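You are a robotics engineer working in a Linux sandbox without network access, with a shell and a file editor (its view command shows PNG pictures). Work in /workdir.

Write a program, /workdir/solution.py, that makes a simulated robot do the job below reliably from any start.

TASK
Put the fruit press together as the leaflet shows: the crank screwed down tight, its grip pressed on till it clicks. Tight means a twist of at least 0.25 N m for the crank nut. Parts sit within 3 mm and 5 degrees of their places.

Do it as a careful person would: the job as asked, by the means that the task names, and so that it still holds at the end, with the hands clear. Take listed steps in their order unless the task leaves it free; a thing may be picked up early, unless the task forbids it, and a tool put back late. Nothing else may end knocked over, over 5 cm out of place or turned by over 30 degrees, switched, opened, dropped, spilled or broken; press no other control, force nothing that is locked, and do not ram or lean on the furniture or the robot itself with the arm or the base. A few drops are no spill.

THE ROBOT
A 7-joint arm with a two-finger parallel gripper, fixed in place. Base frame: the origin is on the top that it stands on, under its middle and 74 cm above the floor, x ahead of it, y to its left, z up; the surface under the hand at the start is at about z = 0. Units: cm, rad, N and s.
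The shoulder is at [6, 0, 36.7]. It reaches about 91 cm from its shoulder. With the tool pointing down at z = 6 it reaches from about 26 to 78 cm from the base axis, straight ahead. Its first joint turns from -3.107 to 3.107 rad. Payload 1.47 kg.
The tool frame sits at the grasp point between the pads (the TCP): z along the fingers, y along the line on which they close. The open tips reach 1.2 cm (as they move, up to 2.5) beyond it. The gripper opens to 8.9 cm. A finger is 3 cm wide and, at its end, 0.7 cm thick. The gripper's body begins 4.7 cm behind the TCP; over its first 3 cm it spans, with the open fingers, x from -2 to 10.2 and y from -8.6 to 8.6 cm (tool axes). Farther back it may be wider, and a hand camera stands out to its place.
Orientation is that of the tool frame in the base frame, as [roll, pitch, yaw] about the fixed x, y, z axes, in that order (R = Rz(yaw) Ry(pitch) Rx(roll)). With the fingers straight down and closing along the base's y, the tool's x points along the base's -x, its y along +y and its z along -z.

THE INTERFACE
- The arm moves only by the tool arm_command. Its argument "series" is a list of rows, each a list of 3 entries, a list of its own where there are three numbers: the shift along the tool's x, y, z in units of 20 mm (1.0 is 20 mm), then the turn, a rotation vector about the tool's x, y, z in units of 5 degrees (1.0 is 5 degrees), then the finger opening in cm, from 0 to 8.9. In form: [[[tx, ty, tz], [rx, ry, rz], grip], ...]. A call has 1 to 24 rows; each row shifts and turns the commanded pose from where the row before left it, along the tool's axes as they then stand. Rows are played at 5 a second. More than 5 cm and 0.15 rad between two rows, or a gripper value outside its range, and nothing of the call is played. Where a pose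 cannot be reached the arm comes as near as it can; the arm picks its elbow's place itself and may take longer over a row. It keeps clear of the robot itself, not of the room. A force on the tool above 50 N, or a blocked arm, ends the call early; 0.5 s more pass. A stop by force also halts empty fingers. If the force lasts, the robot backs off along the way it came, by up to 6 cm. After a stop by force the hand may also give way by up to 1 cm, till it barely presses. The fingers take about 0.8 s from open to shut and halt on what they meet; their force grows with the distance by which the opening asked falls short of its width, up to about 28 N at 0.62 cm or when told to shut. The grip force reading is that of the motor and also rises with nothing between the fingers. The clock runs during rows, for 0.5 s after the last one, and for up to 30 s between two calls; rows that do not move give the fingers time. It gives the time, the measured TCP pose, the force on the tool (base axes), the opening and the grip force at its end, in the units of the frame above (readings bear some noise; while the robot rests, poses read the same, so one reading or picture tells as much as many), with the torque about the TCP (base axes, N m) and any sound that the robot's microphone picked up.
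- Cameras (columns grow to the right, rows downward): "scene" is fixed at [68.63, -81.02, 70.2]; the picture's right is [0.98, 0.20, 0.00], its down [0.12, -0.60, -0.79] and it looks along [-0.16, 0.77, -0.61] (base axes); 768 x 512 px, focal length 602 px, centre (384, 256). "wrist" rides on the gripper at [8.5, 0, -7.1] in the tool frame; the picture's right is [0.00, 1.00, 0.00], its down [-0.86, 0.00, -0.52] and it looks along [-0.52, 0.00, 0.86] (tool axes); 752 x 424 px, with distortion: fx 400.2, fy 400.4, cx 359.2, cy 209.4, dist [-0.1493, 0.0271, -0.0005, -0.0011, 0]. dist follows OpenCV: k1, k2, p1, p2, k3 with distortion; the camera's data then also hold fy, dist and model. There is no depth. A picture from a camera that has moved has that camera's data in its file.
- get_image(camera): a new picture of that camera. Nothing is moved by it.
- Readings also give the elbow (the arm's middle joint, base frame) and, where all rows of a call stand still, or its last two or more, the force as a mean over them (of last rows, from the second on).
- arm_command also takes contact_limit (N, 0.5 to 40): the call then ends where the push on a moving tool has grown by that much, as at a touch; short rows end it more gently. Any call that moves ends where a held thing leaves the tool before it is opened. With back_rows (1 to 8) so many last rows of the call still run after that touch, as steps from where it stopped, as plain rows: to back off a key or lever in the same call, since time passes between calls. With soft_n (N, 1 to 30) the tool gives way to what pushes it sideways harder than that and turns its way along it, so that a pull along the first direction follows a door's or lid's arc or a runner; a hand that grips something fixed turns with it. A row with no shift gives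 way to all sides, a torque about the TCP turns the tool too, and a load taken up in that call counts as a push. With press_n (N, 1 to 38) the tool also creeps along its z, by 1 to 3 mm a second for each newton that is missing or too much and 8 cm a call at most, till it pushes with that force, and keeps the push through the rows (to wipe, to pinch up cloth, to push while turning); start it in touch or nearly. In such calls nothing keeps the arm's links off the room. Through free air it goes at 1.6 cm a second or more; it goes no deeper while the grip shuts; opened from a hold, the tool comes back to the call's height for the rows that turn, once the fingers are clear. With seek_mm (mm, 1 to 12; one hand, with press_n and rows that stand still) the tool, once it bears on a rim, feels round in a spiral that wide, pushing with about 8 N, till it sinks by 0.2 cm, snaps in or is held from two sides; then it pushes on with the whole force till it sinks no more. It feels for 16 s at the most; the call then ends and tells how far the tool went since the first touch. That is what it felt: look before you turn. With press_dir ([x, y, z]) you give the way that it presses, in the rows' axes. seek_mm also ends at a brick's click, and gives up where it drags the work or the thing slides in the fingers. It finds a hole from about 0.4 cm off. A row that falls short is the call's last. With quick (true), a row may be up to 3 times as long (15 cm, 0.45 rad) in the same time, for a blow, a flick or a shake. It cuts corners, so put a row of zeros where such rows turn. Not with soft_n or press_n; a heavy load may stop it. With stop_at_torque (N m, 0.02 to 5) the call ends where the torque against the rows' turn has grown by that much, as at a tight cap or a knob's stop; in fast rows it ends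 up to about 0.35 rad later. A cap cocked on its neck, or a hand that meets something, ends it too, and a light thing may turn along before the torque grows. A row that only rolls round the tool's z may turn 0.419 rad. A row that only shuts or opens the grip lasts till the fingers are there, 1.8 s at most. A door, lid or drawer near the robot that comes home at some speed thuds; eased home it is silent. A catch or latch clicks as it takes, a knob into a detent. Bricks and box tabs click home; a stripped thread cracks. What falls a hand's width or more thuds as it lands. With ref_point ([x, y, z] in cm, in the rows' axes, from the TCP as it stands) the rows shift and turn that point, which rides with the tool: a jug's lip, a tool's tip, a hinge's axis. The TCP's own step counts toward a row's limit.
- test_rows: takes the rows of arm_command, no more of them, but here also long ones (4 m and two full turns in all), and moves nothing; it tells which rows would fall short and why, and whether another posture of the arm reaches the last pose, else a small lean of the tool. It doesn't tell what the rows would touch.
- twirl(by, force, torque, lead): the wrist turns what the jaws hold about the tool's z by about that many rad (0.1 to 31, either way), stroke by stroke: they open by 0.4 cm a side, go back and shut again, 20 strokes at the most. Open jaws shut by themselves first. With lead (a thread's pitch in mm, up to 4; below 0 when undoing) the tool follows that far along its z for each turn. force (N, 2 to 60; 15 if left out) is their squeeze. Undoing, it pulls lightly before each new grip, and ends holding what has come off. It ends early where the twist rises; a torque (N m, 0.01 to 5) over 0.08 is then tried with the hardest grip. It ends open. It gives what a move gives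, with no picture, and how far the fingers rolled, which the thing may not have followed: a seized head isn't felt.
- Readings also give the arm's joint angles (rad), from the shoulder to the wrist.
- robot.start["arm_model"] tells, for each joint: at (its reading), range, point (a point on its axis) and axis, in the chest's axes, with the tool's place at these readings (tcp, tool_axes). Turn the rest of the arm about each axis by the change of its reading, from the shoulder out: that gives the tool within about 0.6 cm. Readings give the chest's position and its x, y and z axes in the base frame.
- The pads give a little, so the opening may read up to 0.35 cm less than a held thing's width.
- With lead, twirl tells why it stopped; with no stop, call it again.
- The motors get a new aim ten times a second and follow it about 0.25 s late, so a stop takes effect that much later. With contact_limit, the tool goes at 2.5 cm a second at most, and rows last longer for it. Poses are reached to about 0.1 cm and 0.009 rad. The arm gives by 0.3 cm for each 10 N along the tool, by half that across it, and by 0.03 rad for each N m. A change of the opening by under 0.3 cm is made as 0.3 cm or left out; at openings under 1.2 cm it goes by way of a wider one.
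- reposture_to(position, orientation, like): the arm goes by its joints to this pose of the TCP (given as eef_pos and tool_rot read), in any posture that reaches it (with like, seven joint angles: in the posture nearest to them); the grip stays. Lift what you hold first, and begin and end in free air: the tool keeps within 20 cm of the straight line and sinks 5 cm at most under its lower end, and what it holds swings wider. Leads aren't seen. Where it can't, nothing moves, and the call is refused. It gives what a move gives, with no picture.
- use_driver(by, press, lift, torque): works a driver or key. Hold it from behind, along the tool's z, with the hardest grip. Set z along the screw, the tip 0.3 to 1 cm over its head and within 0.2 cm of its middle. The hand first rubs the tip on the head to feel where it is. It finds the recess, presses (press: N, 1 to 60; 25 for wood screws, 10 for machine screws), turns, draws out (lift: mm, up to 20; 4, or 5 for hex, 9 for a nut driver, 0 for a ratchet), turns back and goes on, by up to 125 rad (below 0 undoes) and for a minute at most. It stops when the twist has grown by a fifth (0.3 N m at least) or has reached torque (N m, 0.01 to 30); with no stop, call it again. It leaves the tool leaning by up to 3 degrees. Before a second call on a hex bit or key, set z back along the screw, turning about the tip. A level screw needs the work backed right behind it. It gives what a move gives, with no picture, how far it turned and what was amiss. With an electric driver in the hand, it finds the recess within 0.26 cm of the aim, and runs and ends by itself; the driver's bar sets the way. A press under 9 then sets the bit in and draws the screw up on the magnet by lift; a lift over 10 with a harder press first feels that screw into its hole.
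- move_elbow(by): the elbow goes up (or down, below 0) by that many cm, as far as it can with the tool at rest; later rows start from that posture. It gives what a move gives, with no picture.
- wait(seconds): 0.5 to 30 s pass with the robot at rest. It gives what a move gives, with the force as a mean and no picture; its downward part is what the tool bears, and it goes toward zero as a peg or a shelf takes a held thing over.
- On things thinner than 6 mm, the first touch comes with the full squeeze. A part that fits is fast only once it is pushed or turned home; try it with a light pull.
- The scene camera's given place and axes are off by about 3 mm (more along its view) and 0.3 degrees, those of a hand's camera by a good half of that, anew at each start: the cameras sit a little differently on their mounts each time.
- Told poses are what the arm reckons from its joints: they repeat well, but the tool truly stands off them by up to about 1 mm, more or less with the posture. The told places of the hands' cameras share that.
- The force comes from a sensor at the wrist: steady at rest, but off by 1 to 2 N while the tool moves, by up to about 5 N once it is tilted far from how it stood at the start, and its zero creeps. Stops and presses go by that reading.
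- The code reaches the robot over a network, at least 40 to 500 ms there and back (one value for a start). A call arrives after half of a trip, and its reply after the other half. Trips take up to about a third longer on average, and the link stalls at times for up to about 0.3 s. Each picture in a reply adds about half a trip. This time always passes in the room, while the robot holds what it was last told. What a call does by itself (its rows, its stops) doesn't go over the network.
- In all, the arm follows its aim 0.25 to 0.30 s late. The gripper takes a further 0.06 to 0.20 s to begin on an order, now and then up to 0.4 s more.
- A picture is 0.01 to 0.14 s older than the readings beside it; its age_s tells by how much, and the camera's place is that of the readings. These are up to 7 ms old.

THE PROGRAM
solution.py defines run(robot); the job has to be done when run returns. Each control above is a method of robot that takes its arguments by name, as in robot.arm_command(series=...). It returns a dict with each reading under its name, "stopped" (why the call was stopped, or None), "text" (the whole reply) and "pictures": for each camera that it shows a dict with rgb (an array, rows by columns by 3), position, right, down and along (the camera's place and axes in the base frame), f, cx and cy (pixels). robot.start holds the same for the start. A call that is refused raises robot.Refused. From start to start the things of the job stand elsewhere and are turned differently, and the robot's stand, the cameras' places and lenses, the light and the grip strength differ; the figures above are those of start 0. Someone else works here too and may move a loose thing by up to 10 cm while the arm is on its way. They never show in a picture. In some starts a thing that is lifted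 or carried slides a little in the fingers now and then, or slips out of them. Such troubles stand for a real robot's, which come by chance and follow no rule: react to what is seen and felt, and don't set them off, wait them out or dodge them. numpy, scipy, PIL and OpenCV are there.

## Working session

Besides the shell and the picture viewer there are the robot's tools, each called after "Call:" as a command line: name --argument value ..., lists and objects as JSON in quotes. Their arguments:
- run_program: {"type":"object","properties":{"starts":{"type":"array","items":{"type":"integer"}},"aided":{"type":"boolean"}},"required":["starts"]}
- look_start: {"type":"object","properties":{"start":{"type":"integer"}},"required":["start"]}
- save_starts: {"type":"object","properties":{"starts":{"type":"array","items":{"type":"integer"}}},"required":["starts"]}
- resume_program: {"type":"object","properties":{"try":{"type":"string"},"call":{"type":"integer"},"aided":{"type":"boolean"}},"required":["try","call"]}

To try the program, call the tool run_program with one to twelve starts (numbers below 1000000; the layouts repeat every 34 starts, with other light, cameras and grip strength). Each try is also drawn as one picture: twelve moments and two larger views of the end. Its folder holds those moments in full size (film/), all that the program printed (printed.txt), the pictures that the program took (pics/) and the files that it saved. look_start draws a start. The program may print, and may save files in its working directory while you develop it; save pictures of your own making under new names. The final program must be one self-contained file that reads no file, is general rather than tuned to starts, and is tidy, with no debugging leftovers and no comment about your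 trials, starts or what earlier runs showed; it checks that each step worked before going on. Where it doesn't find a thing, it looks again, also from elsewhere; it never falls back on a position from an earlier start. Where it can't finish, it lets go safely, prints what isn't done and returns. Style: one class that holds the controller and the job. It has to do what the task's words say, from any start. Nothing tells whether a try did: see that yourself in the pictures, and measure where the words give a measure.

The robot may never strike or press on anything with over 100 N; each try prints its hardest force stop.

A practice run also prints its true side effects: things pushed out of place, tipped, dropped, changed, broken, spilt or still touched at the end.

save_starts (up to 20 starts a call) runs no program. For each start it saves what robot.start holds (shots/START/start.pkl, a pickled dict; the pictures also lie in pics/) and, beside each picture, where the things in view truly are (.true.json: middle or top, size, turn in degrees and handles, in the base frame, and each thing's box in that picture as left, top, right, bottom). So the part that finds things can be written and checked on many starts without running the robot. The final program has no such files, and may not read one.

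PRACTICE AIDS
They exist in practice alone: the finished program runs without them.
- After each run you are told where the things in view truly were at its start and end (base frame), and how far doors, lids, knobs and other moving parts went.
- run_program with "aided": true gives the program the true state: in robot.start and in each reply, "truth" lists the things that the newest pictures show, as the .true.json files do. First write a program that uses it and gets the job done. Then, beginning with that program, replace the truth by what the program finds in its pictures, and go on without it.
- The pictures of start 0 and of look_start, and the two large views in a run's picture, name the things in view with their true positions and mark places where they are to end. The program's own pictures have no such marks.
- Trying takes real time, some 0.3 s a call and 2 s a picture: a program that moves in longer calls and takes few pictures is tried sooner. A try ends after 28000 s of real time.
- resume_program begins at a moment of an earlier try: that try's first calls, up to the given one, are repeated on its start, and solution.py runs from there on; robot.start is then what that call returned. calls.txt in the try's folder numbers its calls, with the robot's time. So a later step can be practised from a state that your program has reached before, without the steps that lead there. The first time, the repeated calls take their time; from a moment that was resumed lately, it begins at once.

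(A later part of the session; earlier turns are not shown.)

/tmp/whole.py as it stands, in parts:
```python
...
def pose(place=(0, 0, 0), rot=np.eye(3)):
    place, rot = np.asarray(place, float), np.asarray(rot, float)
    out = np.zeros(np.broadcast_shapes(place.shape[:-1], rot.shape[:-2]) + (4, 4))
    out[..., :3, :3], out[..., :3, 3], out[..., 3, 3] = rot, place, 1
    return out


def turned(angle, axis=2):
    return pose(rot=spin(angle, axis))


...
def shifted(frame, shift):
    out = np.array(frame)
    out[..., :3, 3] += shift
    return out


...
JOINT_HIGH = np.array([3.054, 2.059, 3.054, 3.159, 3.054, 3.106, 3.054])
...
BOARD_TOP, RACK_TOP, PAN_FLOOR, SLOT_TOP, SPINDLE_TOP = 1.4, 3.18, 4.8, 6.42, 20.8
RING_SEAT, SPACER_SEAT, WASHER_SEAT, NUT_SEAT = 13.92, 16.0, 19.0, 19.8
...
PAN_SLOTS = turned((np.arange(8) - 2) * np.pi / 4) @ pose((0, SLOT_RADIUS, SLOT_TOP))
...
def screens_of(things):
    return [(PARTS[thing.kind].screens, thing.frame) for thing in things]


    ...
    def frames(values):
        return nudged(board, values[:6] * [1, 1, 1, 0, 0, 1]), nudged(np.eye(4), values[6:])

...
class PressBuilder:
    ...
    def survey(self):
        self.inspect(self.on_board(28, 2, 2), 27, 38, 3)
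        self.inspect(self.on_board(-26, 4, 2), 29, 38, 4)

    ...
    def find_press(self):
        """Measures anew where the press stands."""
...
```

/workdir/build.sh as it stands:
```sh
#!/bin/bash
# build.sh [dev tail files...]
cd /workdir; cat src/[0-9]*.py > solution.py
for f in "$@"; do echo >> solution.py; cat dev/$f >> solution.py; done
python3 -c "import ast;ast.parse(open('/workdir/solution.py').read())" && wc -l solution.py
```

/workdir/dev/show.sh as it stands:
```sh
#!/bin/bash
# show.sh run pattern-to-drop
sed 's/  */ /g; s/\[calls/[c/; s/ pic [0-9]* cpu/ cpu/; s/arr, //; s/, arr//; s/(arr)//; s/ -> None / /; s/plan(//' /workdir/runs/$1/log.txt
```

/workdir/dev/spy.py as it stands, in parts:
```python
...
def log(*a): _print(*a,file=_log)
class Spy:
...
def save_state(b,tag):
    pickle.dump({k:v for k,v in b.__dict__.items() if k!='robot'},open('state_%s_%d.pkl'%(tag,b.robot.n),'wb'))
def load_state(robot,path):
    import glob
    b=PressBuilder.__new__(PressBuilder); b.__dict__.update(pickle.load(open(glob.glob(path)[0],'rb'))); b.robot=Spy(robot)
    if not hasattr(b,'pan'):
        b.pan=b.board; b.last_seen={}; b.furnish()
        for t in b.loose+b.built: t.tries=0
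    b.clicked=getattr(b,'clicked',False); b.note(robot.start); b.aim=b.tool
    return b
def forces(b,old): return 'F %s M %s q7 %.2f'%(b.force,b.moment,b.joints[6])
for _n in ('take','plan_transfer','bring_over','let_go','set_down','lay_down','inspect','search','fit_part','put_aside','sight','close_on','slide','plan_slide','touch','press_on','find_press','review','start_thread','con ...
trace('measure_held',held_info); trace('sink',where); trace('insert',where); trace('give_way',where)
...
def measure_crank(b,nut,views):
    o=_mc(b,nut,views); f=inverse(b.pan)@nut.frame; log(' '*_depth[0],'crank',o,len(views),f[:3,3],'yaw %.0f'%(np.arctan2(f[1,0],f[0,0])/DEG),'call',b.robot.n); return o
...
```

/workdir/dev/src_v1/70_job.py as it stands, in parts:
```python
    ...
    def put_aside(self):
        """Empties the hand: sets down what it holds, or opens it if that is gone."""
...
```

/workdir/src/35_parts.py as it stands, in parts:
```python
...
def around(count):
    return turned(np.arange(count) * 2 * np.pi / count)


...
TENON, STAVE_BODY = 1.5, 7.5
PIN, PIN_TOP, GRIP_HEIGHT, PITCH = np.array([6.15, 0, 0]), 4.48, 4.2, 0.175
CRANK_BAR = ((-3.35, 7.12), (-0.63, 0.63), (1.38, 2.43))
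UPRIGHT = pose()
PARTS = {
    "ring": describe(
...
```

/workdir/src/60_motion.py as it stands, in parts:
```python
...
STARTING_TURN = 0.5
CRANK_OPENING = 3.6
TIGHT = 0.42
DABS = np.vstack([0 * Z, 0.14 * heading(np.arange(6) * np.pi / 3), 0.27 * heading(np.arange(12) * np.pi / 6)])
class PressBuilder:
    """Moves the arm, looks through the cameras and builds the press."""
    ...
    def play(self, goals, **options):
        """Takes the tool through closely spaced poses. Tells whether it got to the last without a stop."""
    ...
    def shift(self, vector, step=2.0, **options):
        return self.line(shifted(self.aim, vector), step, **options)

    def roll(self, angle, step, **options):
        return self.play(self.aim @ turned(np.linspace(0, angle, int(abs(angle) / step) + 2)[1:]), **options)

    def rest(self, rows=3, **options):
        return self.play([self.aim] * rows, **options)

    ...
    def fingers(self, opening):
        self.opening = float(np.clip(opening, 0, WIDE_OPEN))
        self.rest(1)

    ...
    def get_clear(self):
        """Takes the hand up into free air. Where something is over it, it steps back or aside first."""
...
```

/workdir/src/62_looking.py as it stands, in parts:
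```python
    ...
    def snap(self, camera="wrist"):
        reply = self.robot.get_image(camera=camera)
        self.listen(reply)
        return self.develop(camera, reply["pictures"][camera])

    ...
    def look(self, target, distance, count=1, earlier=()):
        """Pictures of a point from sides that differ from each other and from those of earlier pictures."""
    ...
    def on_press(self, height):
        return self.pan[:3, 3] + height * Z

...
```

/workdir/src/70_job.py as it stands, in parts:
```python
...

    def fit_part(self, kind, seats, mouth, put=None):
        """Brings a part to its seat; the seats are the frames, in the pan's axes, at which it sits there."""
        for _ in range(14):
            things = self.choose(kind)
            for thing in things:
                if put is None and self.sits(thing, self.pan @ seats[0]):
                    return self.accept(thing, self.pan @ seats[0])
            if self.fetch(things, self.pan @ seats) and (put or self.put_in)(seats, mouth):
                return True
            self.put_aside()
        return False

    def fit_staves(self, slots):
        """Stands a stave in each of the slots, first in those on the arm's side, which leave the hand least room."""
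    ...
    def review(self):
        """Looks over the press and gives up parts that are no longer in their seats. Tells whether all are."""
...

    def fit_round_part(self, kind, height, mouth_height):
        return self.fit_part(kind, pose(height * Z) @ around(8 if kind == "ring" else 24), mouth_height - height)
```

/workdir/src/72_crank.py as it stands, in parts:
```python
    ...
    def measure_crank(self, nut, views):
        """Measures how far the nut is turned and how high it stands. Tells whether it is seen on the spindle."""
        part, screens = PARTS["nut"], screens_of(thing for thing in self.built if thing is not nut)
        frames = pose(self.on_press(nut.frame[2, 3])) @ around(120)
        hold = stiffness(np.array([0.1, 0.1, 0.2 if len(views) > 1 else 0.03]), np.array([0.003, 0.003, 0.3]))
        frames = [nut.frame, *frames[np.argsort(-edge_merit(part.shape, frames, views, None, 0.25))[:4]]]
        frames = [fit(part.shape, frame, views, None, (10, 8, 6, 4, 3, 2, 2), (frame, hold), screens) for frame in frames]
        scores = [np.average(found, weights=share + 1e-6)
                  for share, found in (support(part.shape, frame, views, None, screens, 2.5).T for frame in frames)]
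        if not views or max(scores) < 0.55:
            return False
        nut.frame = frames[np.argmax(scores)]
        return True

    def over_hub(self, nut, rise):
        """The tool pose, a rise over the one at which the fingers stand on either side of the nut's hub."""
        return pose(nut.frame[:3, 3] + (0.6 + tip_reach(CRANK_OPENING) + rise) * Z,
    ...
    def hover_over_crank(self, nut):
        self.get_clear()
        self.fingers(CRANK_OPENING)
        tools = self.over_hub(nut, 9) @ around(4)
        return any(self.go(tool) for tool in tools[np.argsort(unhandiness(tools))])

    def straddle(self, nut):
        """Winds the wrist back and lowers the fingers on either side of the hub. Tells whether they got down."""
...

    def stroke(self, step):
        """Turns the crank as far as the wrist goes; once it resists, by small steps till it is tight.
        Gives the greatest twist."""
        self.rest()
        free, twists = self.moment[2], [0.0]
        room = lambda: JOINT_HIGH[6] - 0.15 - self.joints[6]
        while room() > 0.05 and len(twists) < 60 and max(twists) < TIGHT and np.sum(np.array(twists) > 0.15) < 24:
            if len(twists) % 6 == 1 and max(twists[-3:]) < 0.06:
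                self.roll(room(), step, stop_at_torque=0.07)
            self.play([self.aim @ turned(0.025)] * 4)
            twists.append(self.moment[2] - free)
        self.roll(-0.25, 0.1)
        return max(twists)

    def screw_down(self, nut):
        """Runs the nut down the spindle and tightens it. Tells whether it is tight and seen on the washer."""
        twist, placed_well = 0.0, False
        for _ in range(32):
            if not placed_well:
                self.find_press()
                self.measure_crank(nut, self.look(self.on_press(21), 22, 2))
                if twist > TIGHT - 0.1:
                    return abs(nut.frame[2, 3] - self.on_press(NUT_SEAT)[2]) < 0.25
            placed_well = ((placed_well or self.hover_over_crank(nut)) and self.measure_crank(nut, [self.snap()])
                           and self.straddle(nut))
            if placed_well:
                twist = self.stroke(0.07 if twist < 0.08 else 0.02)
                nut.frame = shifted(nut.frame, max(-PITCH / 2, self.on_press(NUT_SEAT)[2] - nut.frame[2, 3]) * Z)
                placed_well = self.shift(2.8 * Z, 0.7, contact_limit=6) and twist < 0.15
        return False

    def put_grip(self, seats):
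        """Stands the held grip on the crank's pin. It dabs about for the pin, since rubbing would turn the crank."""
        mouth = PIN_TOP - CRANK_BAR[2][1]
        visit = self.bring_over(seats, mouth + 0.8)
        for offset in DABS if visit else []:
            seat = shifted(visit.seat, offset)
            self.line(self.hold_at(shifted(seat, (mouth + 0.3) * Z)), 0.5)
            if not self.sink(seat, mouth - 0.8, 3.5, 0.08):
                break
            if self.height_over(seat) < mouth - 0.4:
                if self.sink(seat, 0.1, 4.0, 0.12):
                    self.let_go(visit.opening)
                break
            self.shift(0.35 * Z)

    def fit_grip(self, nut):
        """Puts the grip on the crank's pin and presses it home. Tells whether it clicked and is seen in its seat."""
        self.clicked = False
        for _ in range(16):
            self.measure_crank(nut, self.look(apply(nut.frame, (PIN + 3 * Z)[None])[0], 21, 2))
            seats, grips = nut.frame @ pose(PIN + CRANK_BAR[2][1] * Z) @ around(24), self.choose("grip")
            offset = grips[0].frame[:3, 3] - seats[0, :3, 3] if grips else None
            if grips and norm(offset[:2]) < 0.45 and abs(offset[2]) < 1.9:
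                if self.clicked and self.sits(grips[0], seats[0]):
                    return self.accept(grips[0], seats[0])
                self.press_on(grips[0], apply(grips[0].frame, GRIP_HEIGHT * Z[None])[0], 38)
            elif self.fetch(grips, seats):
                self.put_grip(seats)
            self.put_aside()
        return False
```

```bash
cd /workdir && dev/show.sh 026_start5 | cut -c1-330; tail -5 runs/026_start5/printed.txt
```

```text
 crank True 2 [-0. 0.02 19.86] yaw 10 call 6
inspect([ 19.12 -21.01 2.64], 12, 25, 2) [c 7-14 cpu 0] 
plan_transfer(grip[-14. -10.83 2.62] t81 q0.94) -> grip g15 w2.6 c4.1 tilt 12/70 open 4.8/4.8) [c 15-14 cpu 0] 
 sight(grip[-14. -10.83 2.62] t81 q0.94) -> [ 0.05 0.02 -0.07] [c 21-21 cpu 0] 
 close_on(2.60) -> True [c 22-24 cpu 0] 
 measure_held() -> True [c 27-27 cpu 0] q0.90 w2.56 moved [ 0.01 0.01 -0.05] [0.05 1.75 0.4 ]
take(grip g15 w2.6 c4.1 tilt 12/70 open 4.8/4.8)) -> True [c 15-27 cpu 0] 
 measure_held(rec) -> True [c 34-33 cpu 0] q0.66 w2.56 moved [ 0. -0. 0.] [ 0. -0. -0.]
 press [ 0.05 0.02 -0.02] share 0.12 found 0.97
 measure_held(rec) -> True [c 37-36 cpu 0] q0.66 w2.56 moved [0. 0. 0.] [0. 0. 0.]
 press [-0.08 0.1 -0.03] share 0.21 found 0.81
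 bring_over(2.85) -> visit(tilt 72 open 4.9) [c 28-36 cpu 1] 
 sink(1.25, 3.50, 0.08) -> True [c 38-38 cpu 0] at [ 6.07 1.16 23.62] F [0.5 0.2 0.3]
 sink(0.10, 4.00, 0.12) -> True [c 39-39 cpu 0] at [ 6.07 1.18 22.52] F [-0.3 -1.2 1.5]
 let_go(4.91) -> grip[ 6.07 1.19 24.62] t0 q1.00 [c 40-41 cpu 0] 
put_grip [c 28-41 cpu 1] 
put_aside() [c 42-41 cpu 0] 
 crank True 2 [ 0.01 -0.01 19.83] yaw 10 call 48
inspect([ 31.14 -41.08 24.62], 12, 25, 2) [c 49-55 cpu 0] 
 touch(touch(tilt 0 shift [0. 0. 0.])) -> [-0.4 0.4 0.3] [c 56-62 cpu 0] 
 call 63 arm_command {'press_n': np.float64(5.0)} F [-0.9 1.3 5.4] M [-0.04 -0.12 0.01] w 0.0 | None | []
 call 64 arm_command {'press_n': np.float64(8.3)} F [-1.8 1.4 8.8] M [-0.03 -0.05 0.01] w 0.0 | None | []
 call 65 arm_command {'press_n': np.float64(11.6)} F [-2.8 2.8 12.2] M [0.02 0.01 0.01] w 0.0 | None | []
 call 66 arm_command {'press_n': np.float64(14.899999999999999)} F [-2.2 2.9 14.1] M [0.06 0.02 0. ] w 0.0 | None | ['heard: snap']
press_on(grip[ 6.1 1.02 24.64] t0 q0.87, [ 30.95 -41.12 26.74], 38) [c 56-67 cpu 0] 
put_aside() [c 68-67 cpu 0] 
 crank True 2 [ 0.04 0.02 19.88] yaw 10 call 74
inspect([ 30.97 -41.11 24.64], 12, 25, 2) [c 75-81 cpu 0] 
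grip True True
 crank True 1 [-0.03 0.09 19.86] yaw 12 call 85
 call 105 arm_command {} F [-0.6 0.2 0.3] M [-0.05 -0.1 0.01] w 3.84 | stopped in row 2: the held thing left the tool; the commanded pose is now the measured one | []
0.42 [ 0.01 0. 0. 0.01 0.01 0.03 0.09 0.02 0.01 -0.01 0.01 0.04 0.13 0.12 0.01 0.12 0.76]
 call 108 arm_command {} F [-0.5 0.1 0.2] M [-0.03 -0.09 0.01] w 3.65 | stopped in row 3: the held thing left the tool; the commanded pose is now the measured one | []
 crank True 1 [-0.08 -0.02 19.83] yaw -4 call 110
 call 123 arm_command {} F [ 1.9 -1. 0.5] M [-0.09 -0.13 0.22] w 3.76 | stopped in row 4: the held thing left the tool; the commanded pose is now the measured one | []
 call 124 arm_command {} F [-1.9 1.2 0.5] M [-0.08 -0.15 0.53] w 3.81 | stopped in row 4: the held thing left the tool; the commanded pose is now the measured one | []
0.42 [0. 0. 0.01 0.04 0.05 0.06 0. 0.22 0.53]
 call 125 arm_command {} F [-0.2 0.2 0.3] M [-0.05 -0.03 0. ] w 3.6 | stopped in row 3: the held thing left the tool; the commanded pose is now the measured one | []
 crank True 1 [-0.09 -0.01 19.81] yaw -7 call 127
 call 139 arm_command {} F [ 2.1 -1.1 0.2] M [-0.07 -0.07 0.23] w 3.84 | stopped in row 2: the held thing left the tool; the commanded pose is now the measured one | []
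0.7 [ 0. 0. -0.01 -0.01 0.04 0.1 0.22 0.95]
 call 141 arm_command {} F [-0.3 0.1 0.1] M [-0.02 -0.05 0. ] w 3.6 | stopped in row 3: the held thing left the tool; the commanded pose is now the measured one | []
 crank True 1 [-0.06 -0.01 19.79] yaw -8 call 143
1.0 [ 0. 0.01 0.01 0.01 0.01 -0.03 0.72 1.05]
 call 157 arm_command {} F [-0.3 0.4 0.4] M [-0.08 -0.06 0.01] w 3.55 | stopped in row 3: the held thing left the tool; the commanded pose is now the measured one | []
 crank True 1 [-0.05 -0.02 19.8 ] yaw -9 call 159
 call 171 arm_command {} F [1.1 0.1 1. ] M [-0.08 -0.08 0.25] w 3.81 | stopped in row 4: the held thing left the tool; the commanded pose is now the measured one | []
1.4 [0.01 0.01 0.01 0.03 0.07 0.02 0.25 0.98 1.25 1.21 1.3 1.19 1.35 1.51]
 call 179 arm_command {} F [ 0. 0.3 -0.1] M [-0.04 0. 0.01] w 3.55 | stopped in row 3: the held thing left the tool; the commanded pose is now the measured one | []
 press [-0.01 -0.01 -0. ] share 2.85 found 0.85
 press [-0.01 -0.01 -0. ] share 2.85 found 0.82
 press [-0.01 -0.01 -0. ] share 2.85 found 0.88
 press [-0.01 -0.01 -0. ] share 2.85 found 0.85
 press [-0.01 -0.01 -0. ] share 2.85 found 0.85
find_press() [c 181-192 cpu 2] 
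[[ 1. 0.06 -0. 0.03]
 [-0.06 1. 0. -0.02]
 [ 0. -0. 1. -0. ]
 [ 0. 0. 0. 1. ]]
```

```bash
cd /workdir && cat > dev/e2.py <<'E'
def run(robot):
    b=load_state(robot,'/workdir/runs/022_start5/state_end_*.pkl')
    nut=b.built[-1]
    b.hover_over_crank(nut)
    for T in (.42,.42,.42,.6,.6,.6):
        b.measure_crank(nut,[b.snap()]); b.straddle(nut)
        b.rest(); free=b.moment[2]; q=b.joints[6]; b.roll(.5,.05); out=[]
        for k in range(50):
            b.play([b.aim@turned(.02)]*4); out.append((b.moment[2]-free,b.joints[6]-q,b.width))
            if out[-1][0]>T or 'heard' in b.reply: break
        for k in range(3):
            b.rest(15); out.append((b.moment[2]-free,b.joints[6]-q,b.width))
        log(T); log(np.array(out).T)
        b.roll(-.25,.1); b.shift(2.8*Z,1)
        b.robot.wait(seconds=20)
E
./build.sh spy.py e2.py
```

```text
2289 solution.py
```

Call:
resume_program --try "022_start5" --call 481

```text
start 5: the program ran to its end; ended at 1259 s after 117 calls; force stops 0; side effects: none; picture: runs/027_start5/film.png
truly, at the start (base frame, cm): oak stave middle [40.2, 0.2, 6.7], turned 25.0 degrees; oak stave middle [29.8, -9.7, 1.9], turned 168.0 degrees; oak stave middle [37.6, -5.9, 1.9], turned 178.0 degrees; oak stave middle [28.5, -22.3, 1.9], turned 155.0 degrees; oak stave middle [54.9, -2.2, 0.5], turned 93.0 degrees; oak stave middle [38.3, 6.3, 1.9], turned -89.0 degrees; oak stave middle [47.2, 4.4, 1.9], turned -156.0 degrees; oak stave middle [47.8, -16.8, 1.9], turned 167.0 degrees; slotted ring middle [25.5, -56.5, 2.0], turned -90.0 degrees; pressing plunger middle [44.1, -72.0, 7.0], turned -90.0 degrees; spacer block middle [20.1, -68.0, 2.9], turned 17.0 degrees; thrust washer middle [19.9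, -11.2, 1.8], turned 1.0 degrees; crank nut middle [37.5, -58.6, 2.7], turned 97.0 degrees; crank grip middle [19.2, -21.0, 2.6], turned -124.0 degrees; press pan middle [28.7, -35.0, 11.1], turned -90.0 degrees; fruit press board middle [32.5, -35.0, 1.6], turned -90.0 degrees
truly, at the end (base frame, cm): oak stave middle [40.2, 0.2, 6.7], turned 25.0 degrees; oak stave middle [29.8, -9.7, 1.9], turned 168.0 degrees; oak stave middle [37.6, -5.9, 1.9], turned 178.0 degrees; oak stave middle [28.5, -22.3, 1.9], turned 155.0 degrees; oak stave middle [54.9, -2.2, 0.5], turned 93.0 degrees; oak stave middle [38.3, 6.3, 1.9], turned -89.0 degrees; oak stave middle [47.8, -16.8, 1.9], turned 167.0 degrees; slotted ring middle [25.5, -56.5, 2.0], turned -90.0 degrees; pressing plunger middle [29.9, -35.1, 10.4], turned -58.0 degrees; spacer block middle [30.0, -35.0, 17.5], turned 28.0 degrees; thrust washer middle [30.1, -35.0, 19.4], turned 74.0 degrees; crank nut middle [29.9, -36.9, 22.0], turned -92.0 degrees; crank grip middle [19.2, -21.0, 2.6], turned -124.0 degrees; press pan middle [28.7, -35.0, 11.1], turned -90.0 degrees; fruit press board middle [32.5, -35.0, 1.6], turned -90.0 degrees; fruit press leaflet middle [59.5, -63.0, 13.3], turned -90.0 degrees
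```

```bash
cd /workdir && dev/show.sh 027_start5 | cut -c1-200; tail -5 runs/027_start5/printed.txt
```

```text
 crank True 1 [-0.04 0.01 19.84] yaw 10 call 3
 call 16 arm_command {} F [-0.4 0. 0.7] M [ 0. -0.06 0.01] w 3.84 | stopped in row 2: the held thing left the tool; the commanded pose is now the measured one | []
0.42
[[0. 0.01 0.05 0.16 0.29 0.42 0.51 0. 0.09 0.09]
 [0.52 0.54 0.55 0.57 0.59 0.61 0.63 0.64 0.64 0.64]
 [3.44 3.47 3.47 3.6 3.68 3.71 3.71 3.84 3.65 3.65]]
 crank True 1 [-0.06 -0.03 19.81] yaw 6 call 22
 call 37 arm_command {} F [ 1. -1.6 0.3] M [-0.05 -0.22 0.74] w 3.71 | stopped in row 4: the held thing left the tool; the commanded pose is now the measured one | []
 call 38 arm_command {} F [-1.1 0.4 0.5] M [ 0.03 -0.03 0.11] w 3.68 | stopped in row 3: the held thing left the tool; the commanded pose is now the measured one | []
0.42
[[-0.01 0. 0.02 0.09 0. -0.01 0.02 0.09 -0.02 0.73 0.1 0.11 0.11]
 [ 0.52 0.54 0.56 0.57 0.6 0.62 0.64 0.65 0.67 0.69 0.68 0.68 0.68]
 [ 3.55 3.55 3.55 3.6 3.55 3.55 3.6 3.68 4.56 3.71 3.68 3.68 3.68]]
 crank True 1 [-0.09 -0.04 19.8 ] yaw 1 call 44
 call 58 arm_command {} F [ 1.8 -0.9 0.5] M [-0.13 -0.1 0.21] w 3.81 | stopped in row 11: the held thing left the tool; the commanded pose is now the measured on | []
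 call 59 arm_command {} F [-0.3 -0.3 0.1] M [0.01 0.01 0.25] w 3.81 | stopped in row 6: the held thing left the tool; the commanded pose is now the measured one | []
0.42
[[0. 0. 0.04 0.05 0.15 0. 0.76 0.69 0.2 0.24]
 [0.52 0.54 0.56 0.57 0.59 0.61 0.61 0.61 0.63 0.63]
 [3.55 3.6 3.6 3.6 3.68 4.56 3.71 3.71 3.81 3.81]]
 call 60 arm_command {} F [-0.5 0.3 0.2] M [-0.05 -0.07 0. ] w 3.65 | stopped in row 3: the held thing left the tool; the commanded pose is now the measured one | []
 crank True 1 [-0.07 -0.03 19.79] yaw -0 call 63
 call 74 arm_command {} F [-0.2 -0.2 0.2] M [ 0. -0.04 -0.01] w 4.16 | stopped in row 3: the held thing left the tool; the commanded pose is now the measured one | []
 call 77 arm_command {} F [ 1.8 -0.5 -0.4] M [-0.04 -0.11 0.62] w 3.81 | stopped in row 12: the held thing left the tool; the commanded pose is now the measured on | []
 call 78 arm_command {} F [-0.1 0. 0.6] M [ 0.02 -0.05 0.2 ] w 3.76 | stopped in row 5: the held thing left the tool; the commanded pose is now the measured one | []
0.6
[[-0.01 0. 0. 0.02 0.12 -0.02 0.86 0.81 0.61 0.19]
 [ 0.51 0.53 0.55 0.57 0.59 0.62 0.6 0.61 0.63 0.62]
 [ 3.65 3.65 3.65 3.65 3.71 4.16 3.71 3.71 3.81 3.76]]
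 call 79 arm_command {} F [-0.7 0.1 0.4] M [-0.02 -0.12 0. ] w 3.55 | stopped in row 3: the held thing left the tool; the commanded pose is now the measured one | []
 crank True 1 [-0.08 -0. 19.79] yaw -2 call 82
 call 94 arm_command {} F [ 1.3 -1.7 0.6] M [-0.02 -0.08 0.77] w 3.76 | stopped in row 9: the held thing left the tool; the commanded pose is now the measured one | []
 call 95 arm_command {} F [-0.7 0.6 0.6] M [-0.1 -0.11 0. ] w 4.56 | stopped in row 3: the held thing left the tool; the commanded pose is now the measured one | []
 call 96 arm_command {} F [-1.3 0.4 1. ] M [ 0.04 -0.04 0.13] w 3.71 | stopped in row 6: the held thing left the tool; the commanded pose is now the measured one | []
0.6
[[-0.01 0. 0.01 0.05 0.21 0.69 0.76 -0.01 0.12]
 [ 0.52 0.54 0.56 0.58 0.6 0.61 0.61 0.61 0.61]
 [ 3.55 3.55 3.55 3.6 3.71 3.71 3.76 4.56 3.71]]
 call 97 arm_command {} F [-0.3 0.3 0.4] M [-0.04 -0.06 0.01] w 3.55 | stopped in row 3: the held thing left the tool; the commanded pose is now the measured one | []
 crank True 1 [-0.04 -0.03 19.79] yaw -2 call 100
 call 112 arm_command {} F [ 1.2 -1.5 0.2] M [ 0. -0.13 0.53] w 3.81 | stopped in row 3: the held thing left the tool; the commanded pose is now the measured one | []
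 call 113 arm_command {} F [-0.8 0. 0.3] M [-0.02 -0.04 0.19] w 3.76 | stopped in row 9: the held thing left the tool; the commanded pose is now the measured one | []
 call 114 arm_command {} F [-0.5 0.1 0.4] M [-0.04 -0.08 0.18] w 3.68 | stopped in row 4: the held thing left the tool; the commanded pose is now the measured one | []
0.6
[[ 0. -0.01 0.01 0.07 0.22 0.74 0.52 0.18 0.17]
 [ 0.52 0.54 0.56 0.57 0.59 0.6 0.61 0.6 0.6 ]
 [ 3.55 3.55 3.55 3.6 3.68 3.68 3.81 3.76 3.68]]
```

```bash
cd /workdir && python3 - <<'E'
p='/workdir/src/72_crank.py'; s=open(p).read()
a=s.index("    def stroke"); b=s.index("    def put_grip")
s=s[:a]+'''    def push_round(self, nut):
        """Pushes the crank round with loose fingers, as far as the wrist goes. Tells whether it met resistance."""
        before = self.joints[6]
        met = not self.roll(JOINT_HIGH[6] - 0.15 - before, 0.09, stop_at_torque=0.07)
        turn = max(self.joints[6] - before - CRANK_PLAY, 0)
        nut.frame = shifted(nut.frame, -PITCH * turn / (2 * np.pi) * Z) @ turned(-turn)
        self.roll(-0.25, 0.1)
        return met

    def tighten(self, nut):
        """Grips the hub and turns it by small steps. Tells whether the twist rose to tight."""
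        self.rest()
        free, before, twists = self.moment[2], self.joints[6], np.zeros(1)
        self.fingers(CRANK_OPENING - 1.5)
        while len(twists) < 45 and twists[-1] < TIGHT and (twists > 0.7 * TIGHT).sum() < 16:
            self.play([self.aim @ turned(0.03)] * 3)
            twists = np.append(twists, self.moment[2] - free)
        nut.frame = nut.frame @ turned(before - self.joints[6])
        self.fingers(CRANK_OPENING)
        return twists[-1] > 0.7 * TIGHT

    def screw_down(self, met=False):
        """Runs the nut down the spindle and tightens it. Tells whether it is tight and is seen down on the washer."""
        nut, in_place = self.part("nut"), self.hover_over_crank(self.part("nut"))
        for _ in range(30):
            if not (in_place and self.measure_crank(nut, [self.snap()]) and self.straddle(nut)):
                self.find_press()
                in_place = self.measure_crank(nut, self.look(self.on_press(21), 22, 2)) and self.hover_over_crank(nut)
                continue
            tight, met = (self.tighten(nut), False) if met else (False, self.push_round(nut))
            in_place = self.shift(2.8 * Z, 0.7, contact_limit=6)
            if tight:
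                return (self.measure_crank(nut, self.look(self.on_press(21), 22, 2))
                        and abs(nut.frame[2, 3] - self.on_press(NUT_SEAT)[2]) < 0.25)
        return False

    def fit_nut(self):
        return (self.part("nut") or self.fit_part("nut", pose(SPINDLE_TOP * Z) @ around(24), 0.0, self.put_nut)) and self.screw_down()

'''+s[b:]
s=s.replace('''    def fit_grip(self, nut):
        """Puts the grip on the crank's pin and presses it home. Tells whether it clicked and is seen in its seat."""
        self.clicked = False
''','''    def fit_grip(self):
        """Puts the grip on the crank's pin and presses it home. Tells whether it clicked and is seen in its seat."""
        nut, self.clicked = self.part("nut"), False
''')
s=s.replace('''        nut.frame = frames[np.argmax(scores)]
        return True
''','''        nut.frame = frames[np.argmax(scores)]
        if self.part("grip"):
            self.part("grip").frame = nut.frame @ GRIP_SEAT
        return True
''')
s=s.replace("nut.frame @ pose(PIN + CRANK_BAR[2][1] * Z) @ around(24)","nut.frame @ GRIP_SEAT @ around(24)")
s=s.replace("screens_of(thing for thing in self.built if thing is not nut)","screens_of(thing for thing in self.built if thing.kind not in (\"nut\", \"grip\"))")
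open(p,'w').write(s)
p='/workdir/src/35_parts.py'; s=open(p).read()
s=s.replace("UPRIGHT = pose()\n","GRIP_SEAT = pose(PIN + CRANK_BAR[2][1] * Z)\nUPRIGHT = pose()\n")
open(p,'w').write(s)
p='/workdir/src/60_motion.py'; s=open(p).read()
s=s.replace("CRANK_OPENING = 3.6","CRANK_OPENING, CRANK_PLAY = 3.6, 0.58").replace("TIGHT = 0.42","TIGHT = 0.5")
open(p,'w').write(s)
p='/workdir/src/70_job.py'; s=open(p).read()
a=s.index("    def fit_round_part")
s=s[:a]+'''    def part(self, kind):
        """The part of a kind that is on the press, or None."""
        return next((thing for thing in self.built if thing.kind == kind), None)

    def fit_round_part(self, kind, height, mouth_height):
        return self.part(kind) or self.fit_part(kind, pose(height * Z) @ around(8 if kind == "ring" else 24), mouth_height - height)

'''
open(p,'w').write(s)
p='/workdir/dev/spy.py'; s=open(p).read()
s=s.replace("'stroke','screw_down'","'push_round','tighten','screw_down'")
open(p,'w').write(s)
E
cat > src/80_build.py <<'E'
    # The whole job

    def steps(self):
        return [("finding the press", self.find_workplace),
                ("the first four staves", lambda: self.survey() or self.fit_staves(PAN_SLOTS[:4])),
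                ("the other four staves", lambda: self.fit_staves(PAN_SLOTS)),
                ("the ring", self.fit_ring),
                ("the plunger", lambda: self.fit_round_part("plunger", PAN_FLOOR, SPINDLE_TOP)),
                ("the spacer", lambda: self.fit_round_part("spacer", SPACER_SEAT, SPINDLE_TOP)),
                ("the washer", lambda: self.fit_round_part("washer", WASHER_SEAT, SPINDLE_TOP)),
                ("the crank nut", self.fit_nut),
                ("the grip", self.fit_grip),
                ("checking that the crank is still tight", lambda: self.screw_down(met=True)),
                ("the last look over all parts", self.review)]

    def attempt(self, step):
        """Runs a step, and runs it again if the robot refuses a call in it."""
        for _ in range(3):
            try:
                self.put_aside()
                return step()
            except self.robot.Refused:
                self.aim = self.tool
        return False

    def build(self):
        """Does the steps in their order, up to the first that fails, and leaves the hand empty and clear."""
        steps = self.steps()
        while steps and self.attempt(steps[0][1]):
            steps.pop(0)
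        self.attempt(self.step_back)
        print("Not done: " + ", ".join(name for name, _ in steps) if steps else "The press is put together.")

    def step_back(self):
        if self.board is not None:
            self.get_clear()
            self.shift(min(max(40 - self.tool[2, 3], 0), 8) * Z, contact_limit=10)
E
python3 - <<'E'
p='/workdir/src/70_job.py'; s=open(p).read()
s+='''    def fit_ring(self):
        """Puts the ring on the staves; any stave that comes out meanwhile is put back first."""
        for _ in range(4):
            if self.fit_staves(PAN_SLOTS) and self.fit_part("ring", pose(RING_SEAT * Z) @ around(8), TENON, tries=4):
                return True
            self.review()
        return False

'''
s=s.replace("def fit_part(self, kind, seats, mouth, put=None):","def fit_part(self, kind, seats, mouth, put=None, tries=14):").replace("        for _ in range(14):\n            things = self.choose(kind)","        for _ in range(tries):\n            things = self.choose(kind)")
s=s.replace('pose(height * Z) @ around(8 if kind == "ring" else 24)','pose(height * Z) @ around(24)')
open(p,'w').write(s)
E
cat > dev/all.py <<'E'
_attempt=PressBuilder.attempt
def attempt(b,step):
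    _k[0]+=1; save_state(b,'s%d'%_k[0]); log('=== STEP',_k[0],'call',b.robot.n,'clock',b.robot.clock); return _attempt(b,step)
PressBuilder.attempt=attempt; _k=[-1]
_choose=PressBuilder.choose
def choose(b,kind):
    save_state(b,'c_'+kind); return _choose(b,kind)
PressBuilder.choose=choose
def run(robot):
    b=PressBuilder(Spy(robot)); b.build(); save_state(b,'end'); log('END',b.robot.n,b.robot.clock,[t.kind for t in b.built])
E
./build.sh spy.py all.py
```

```text
2344 solution.py
```

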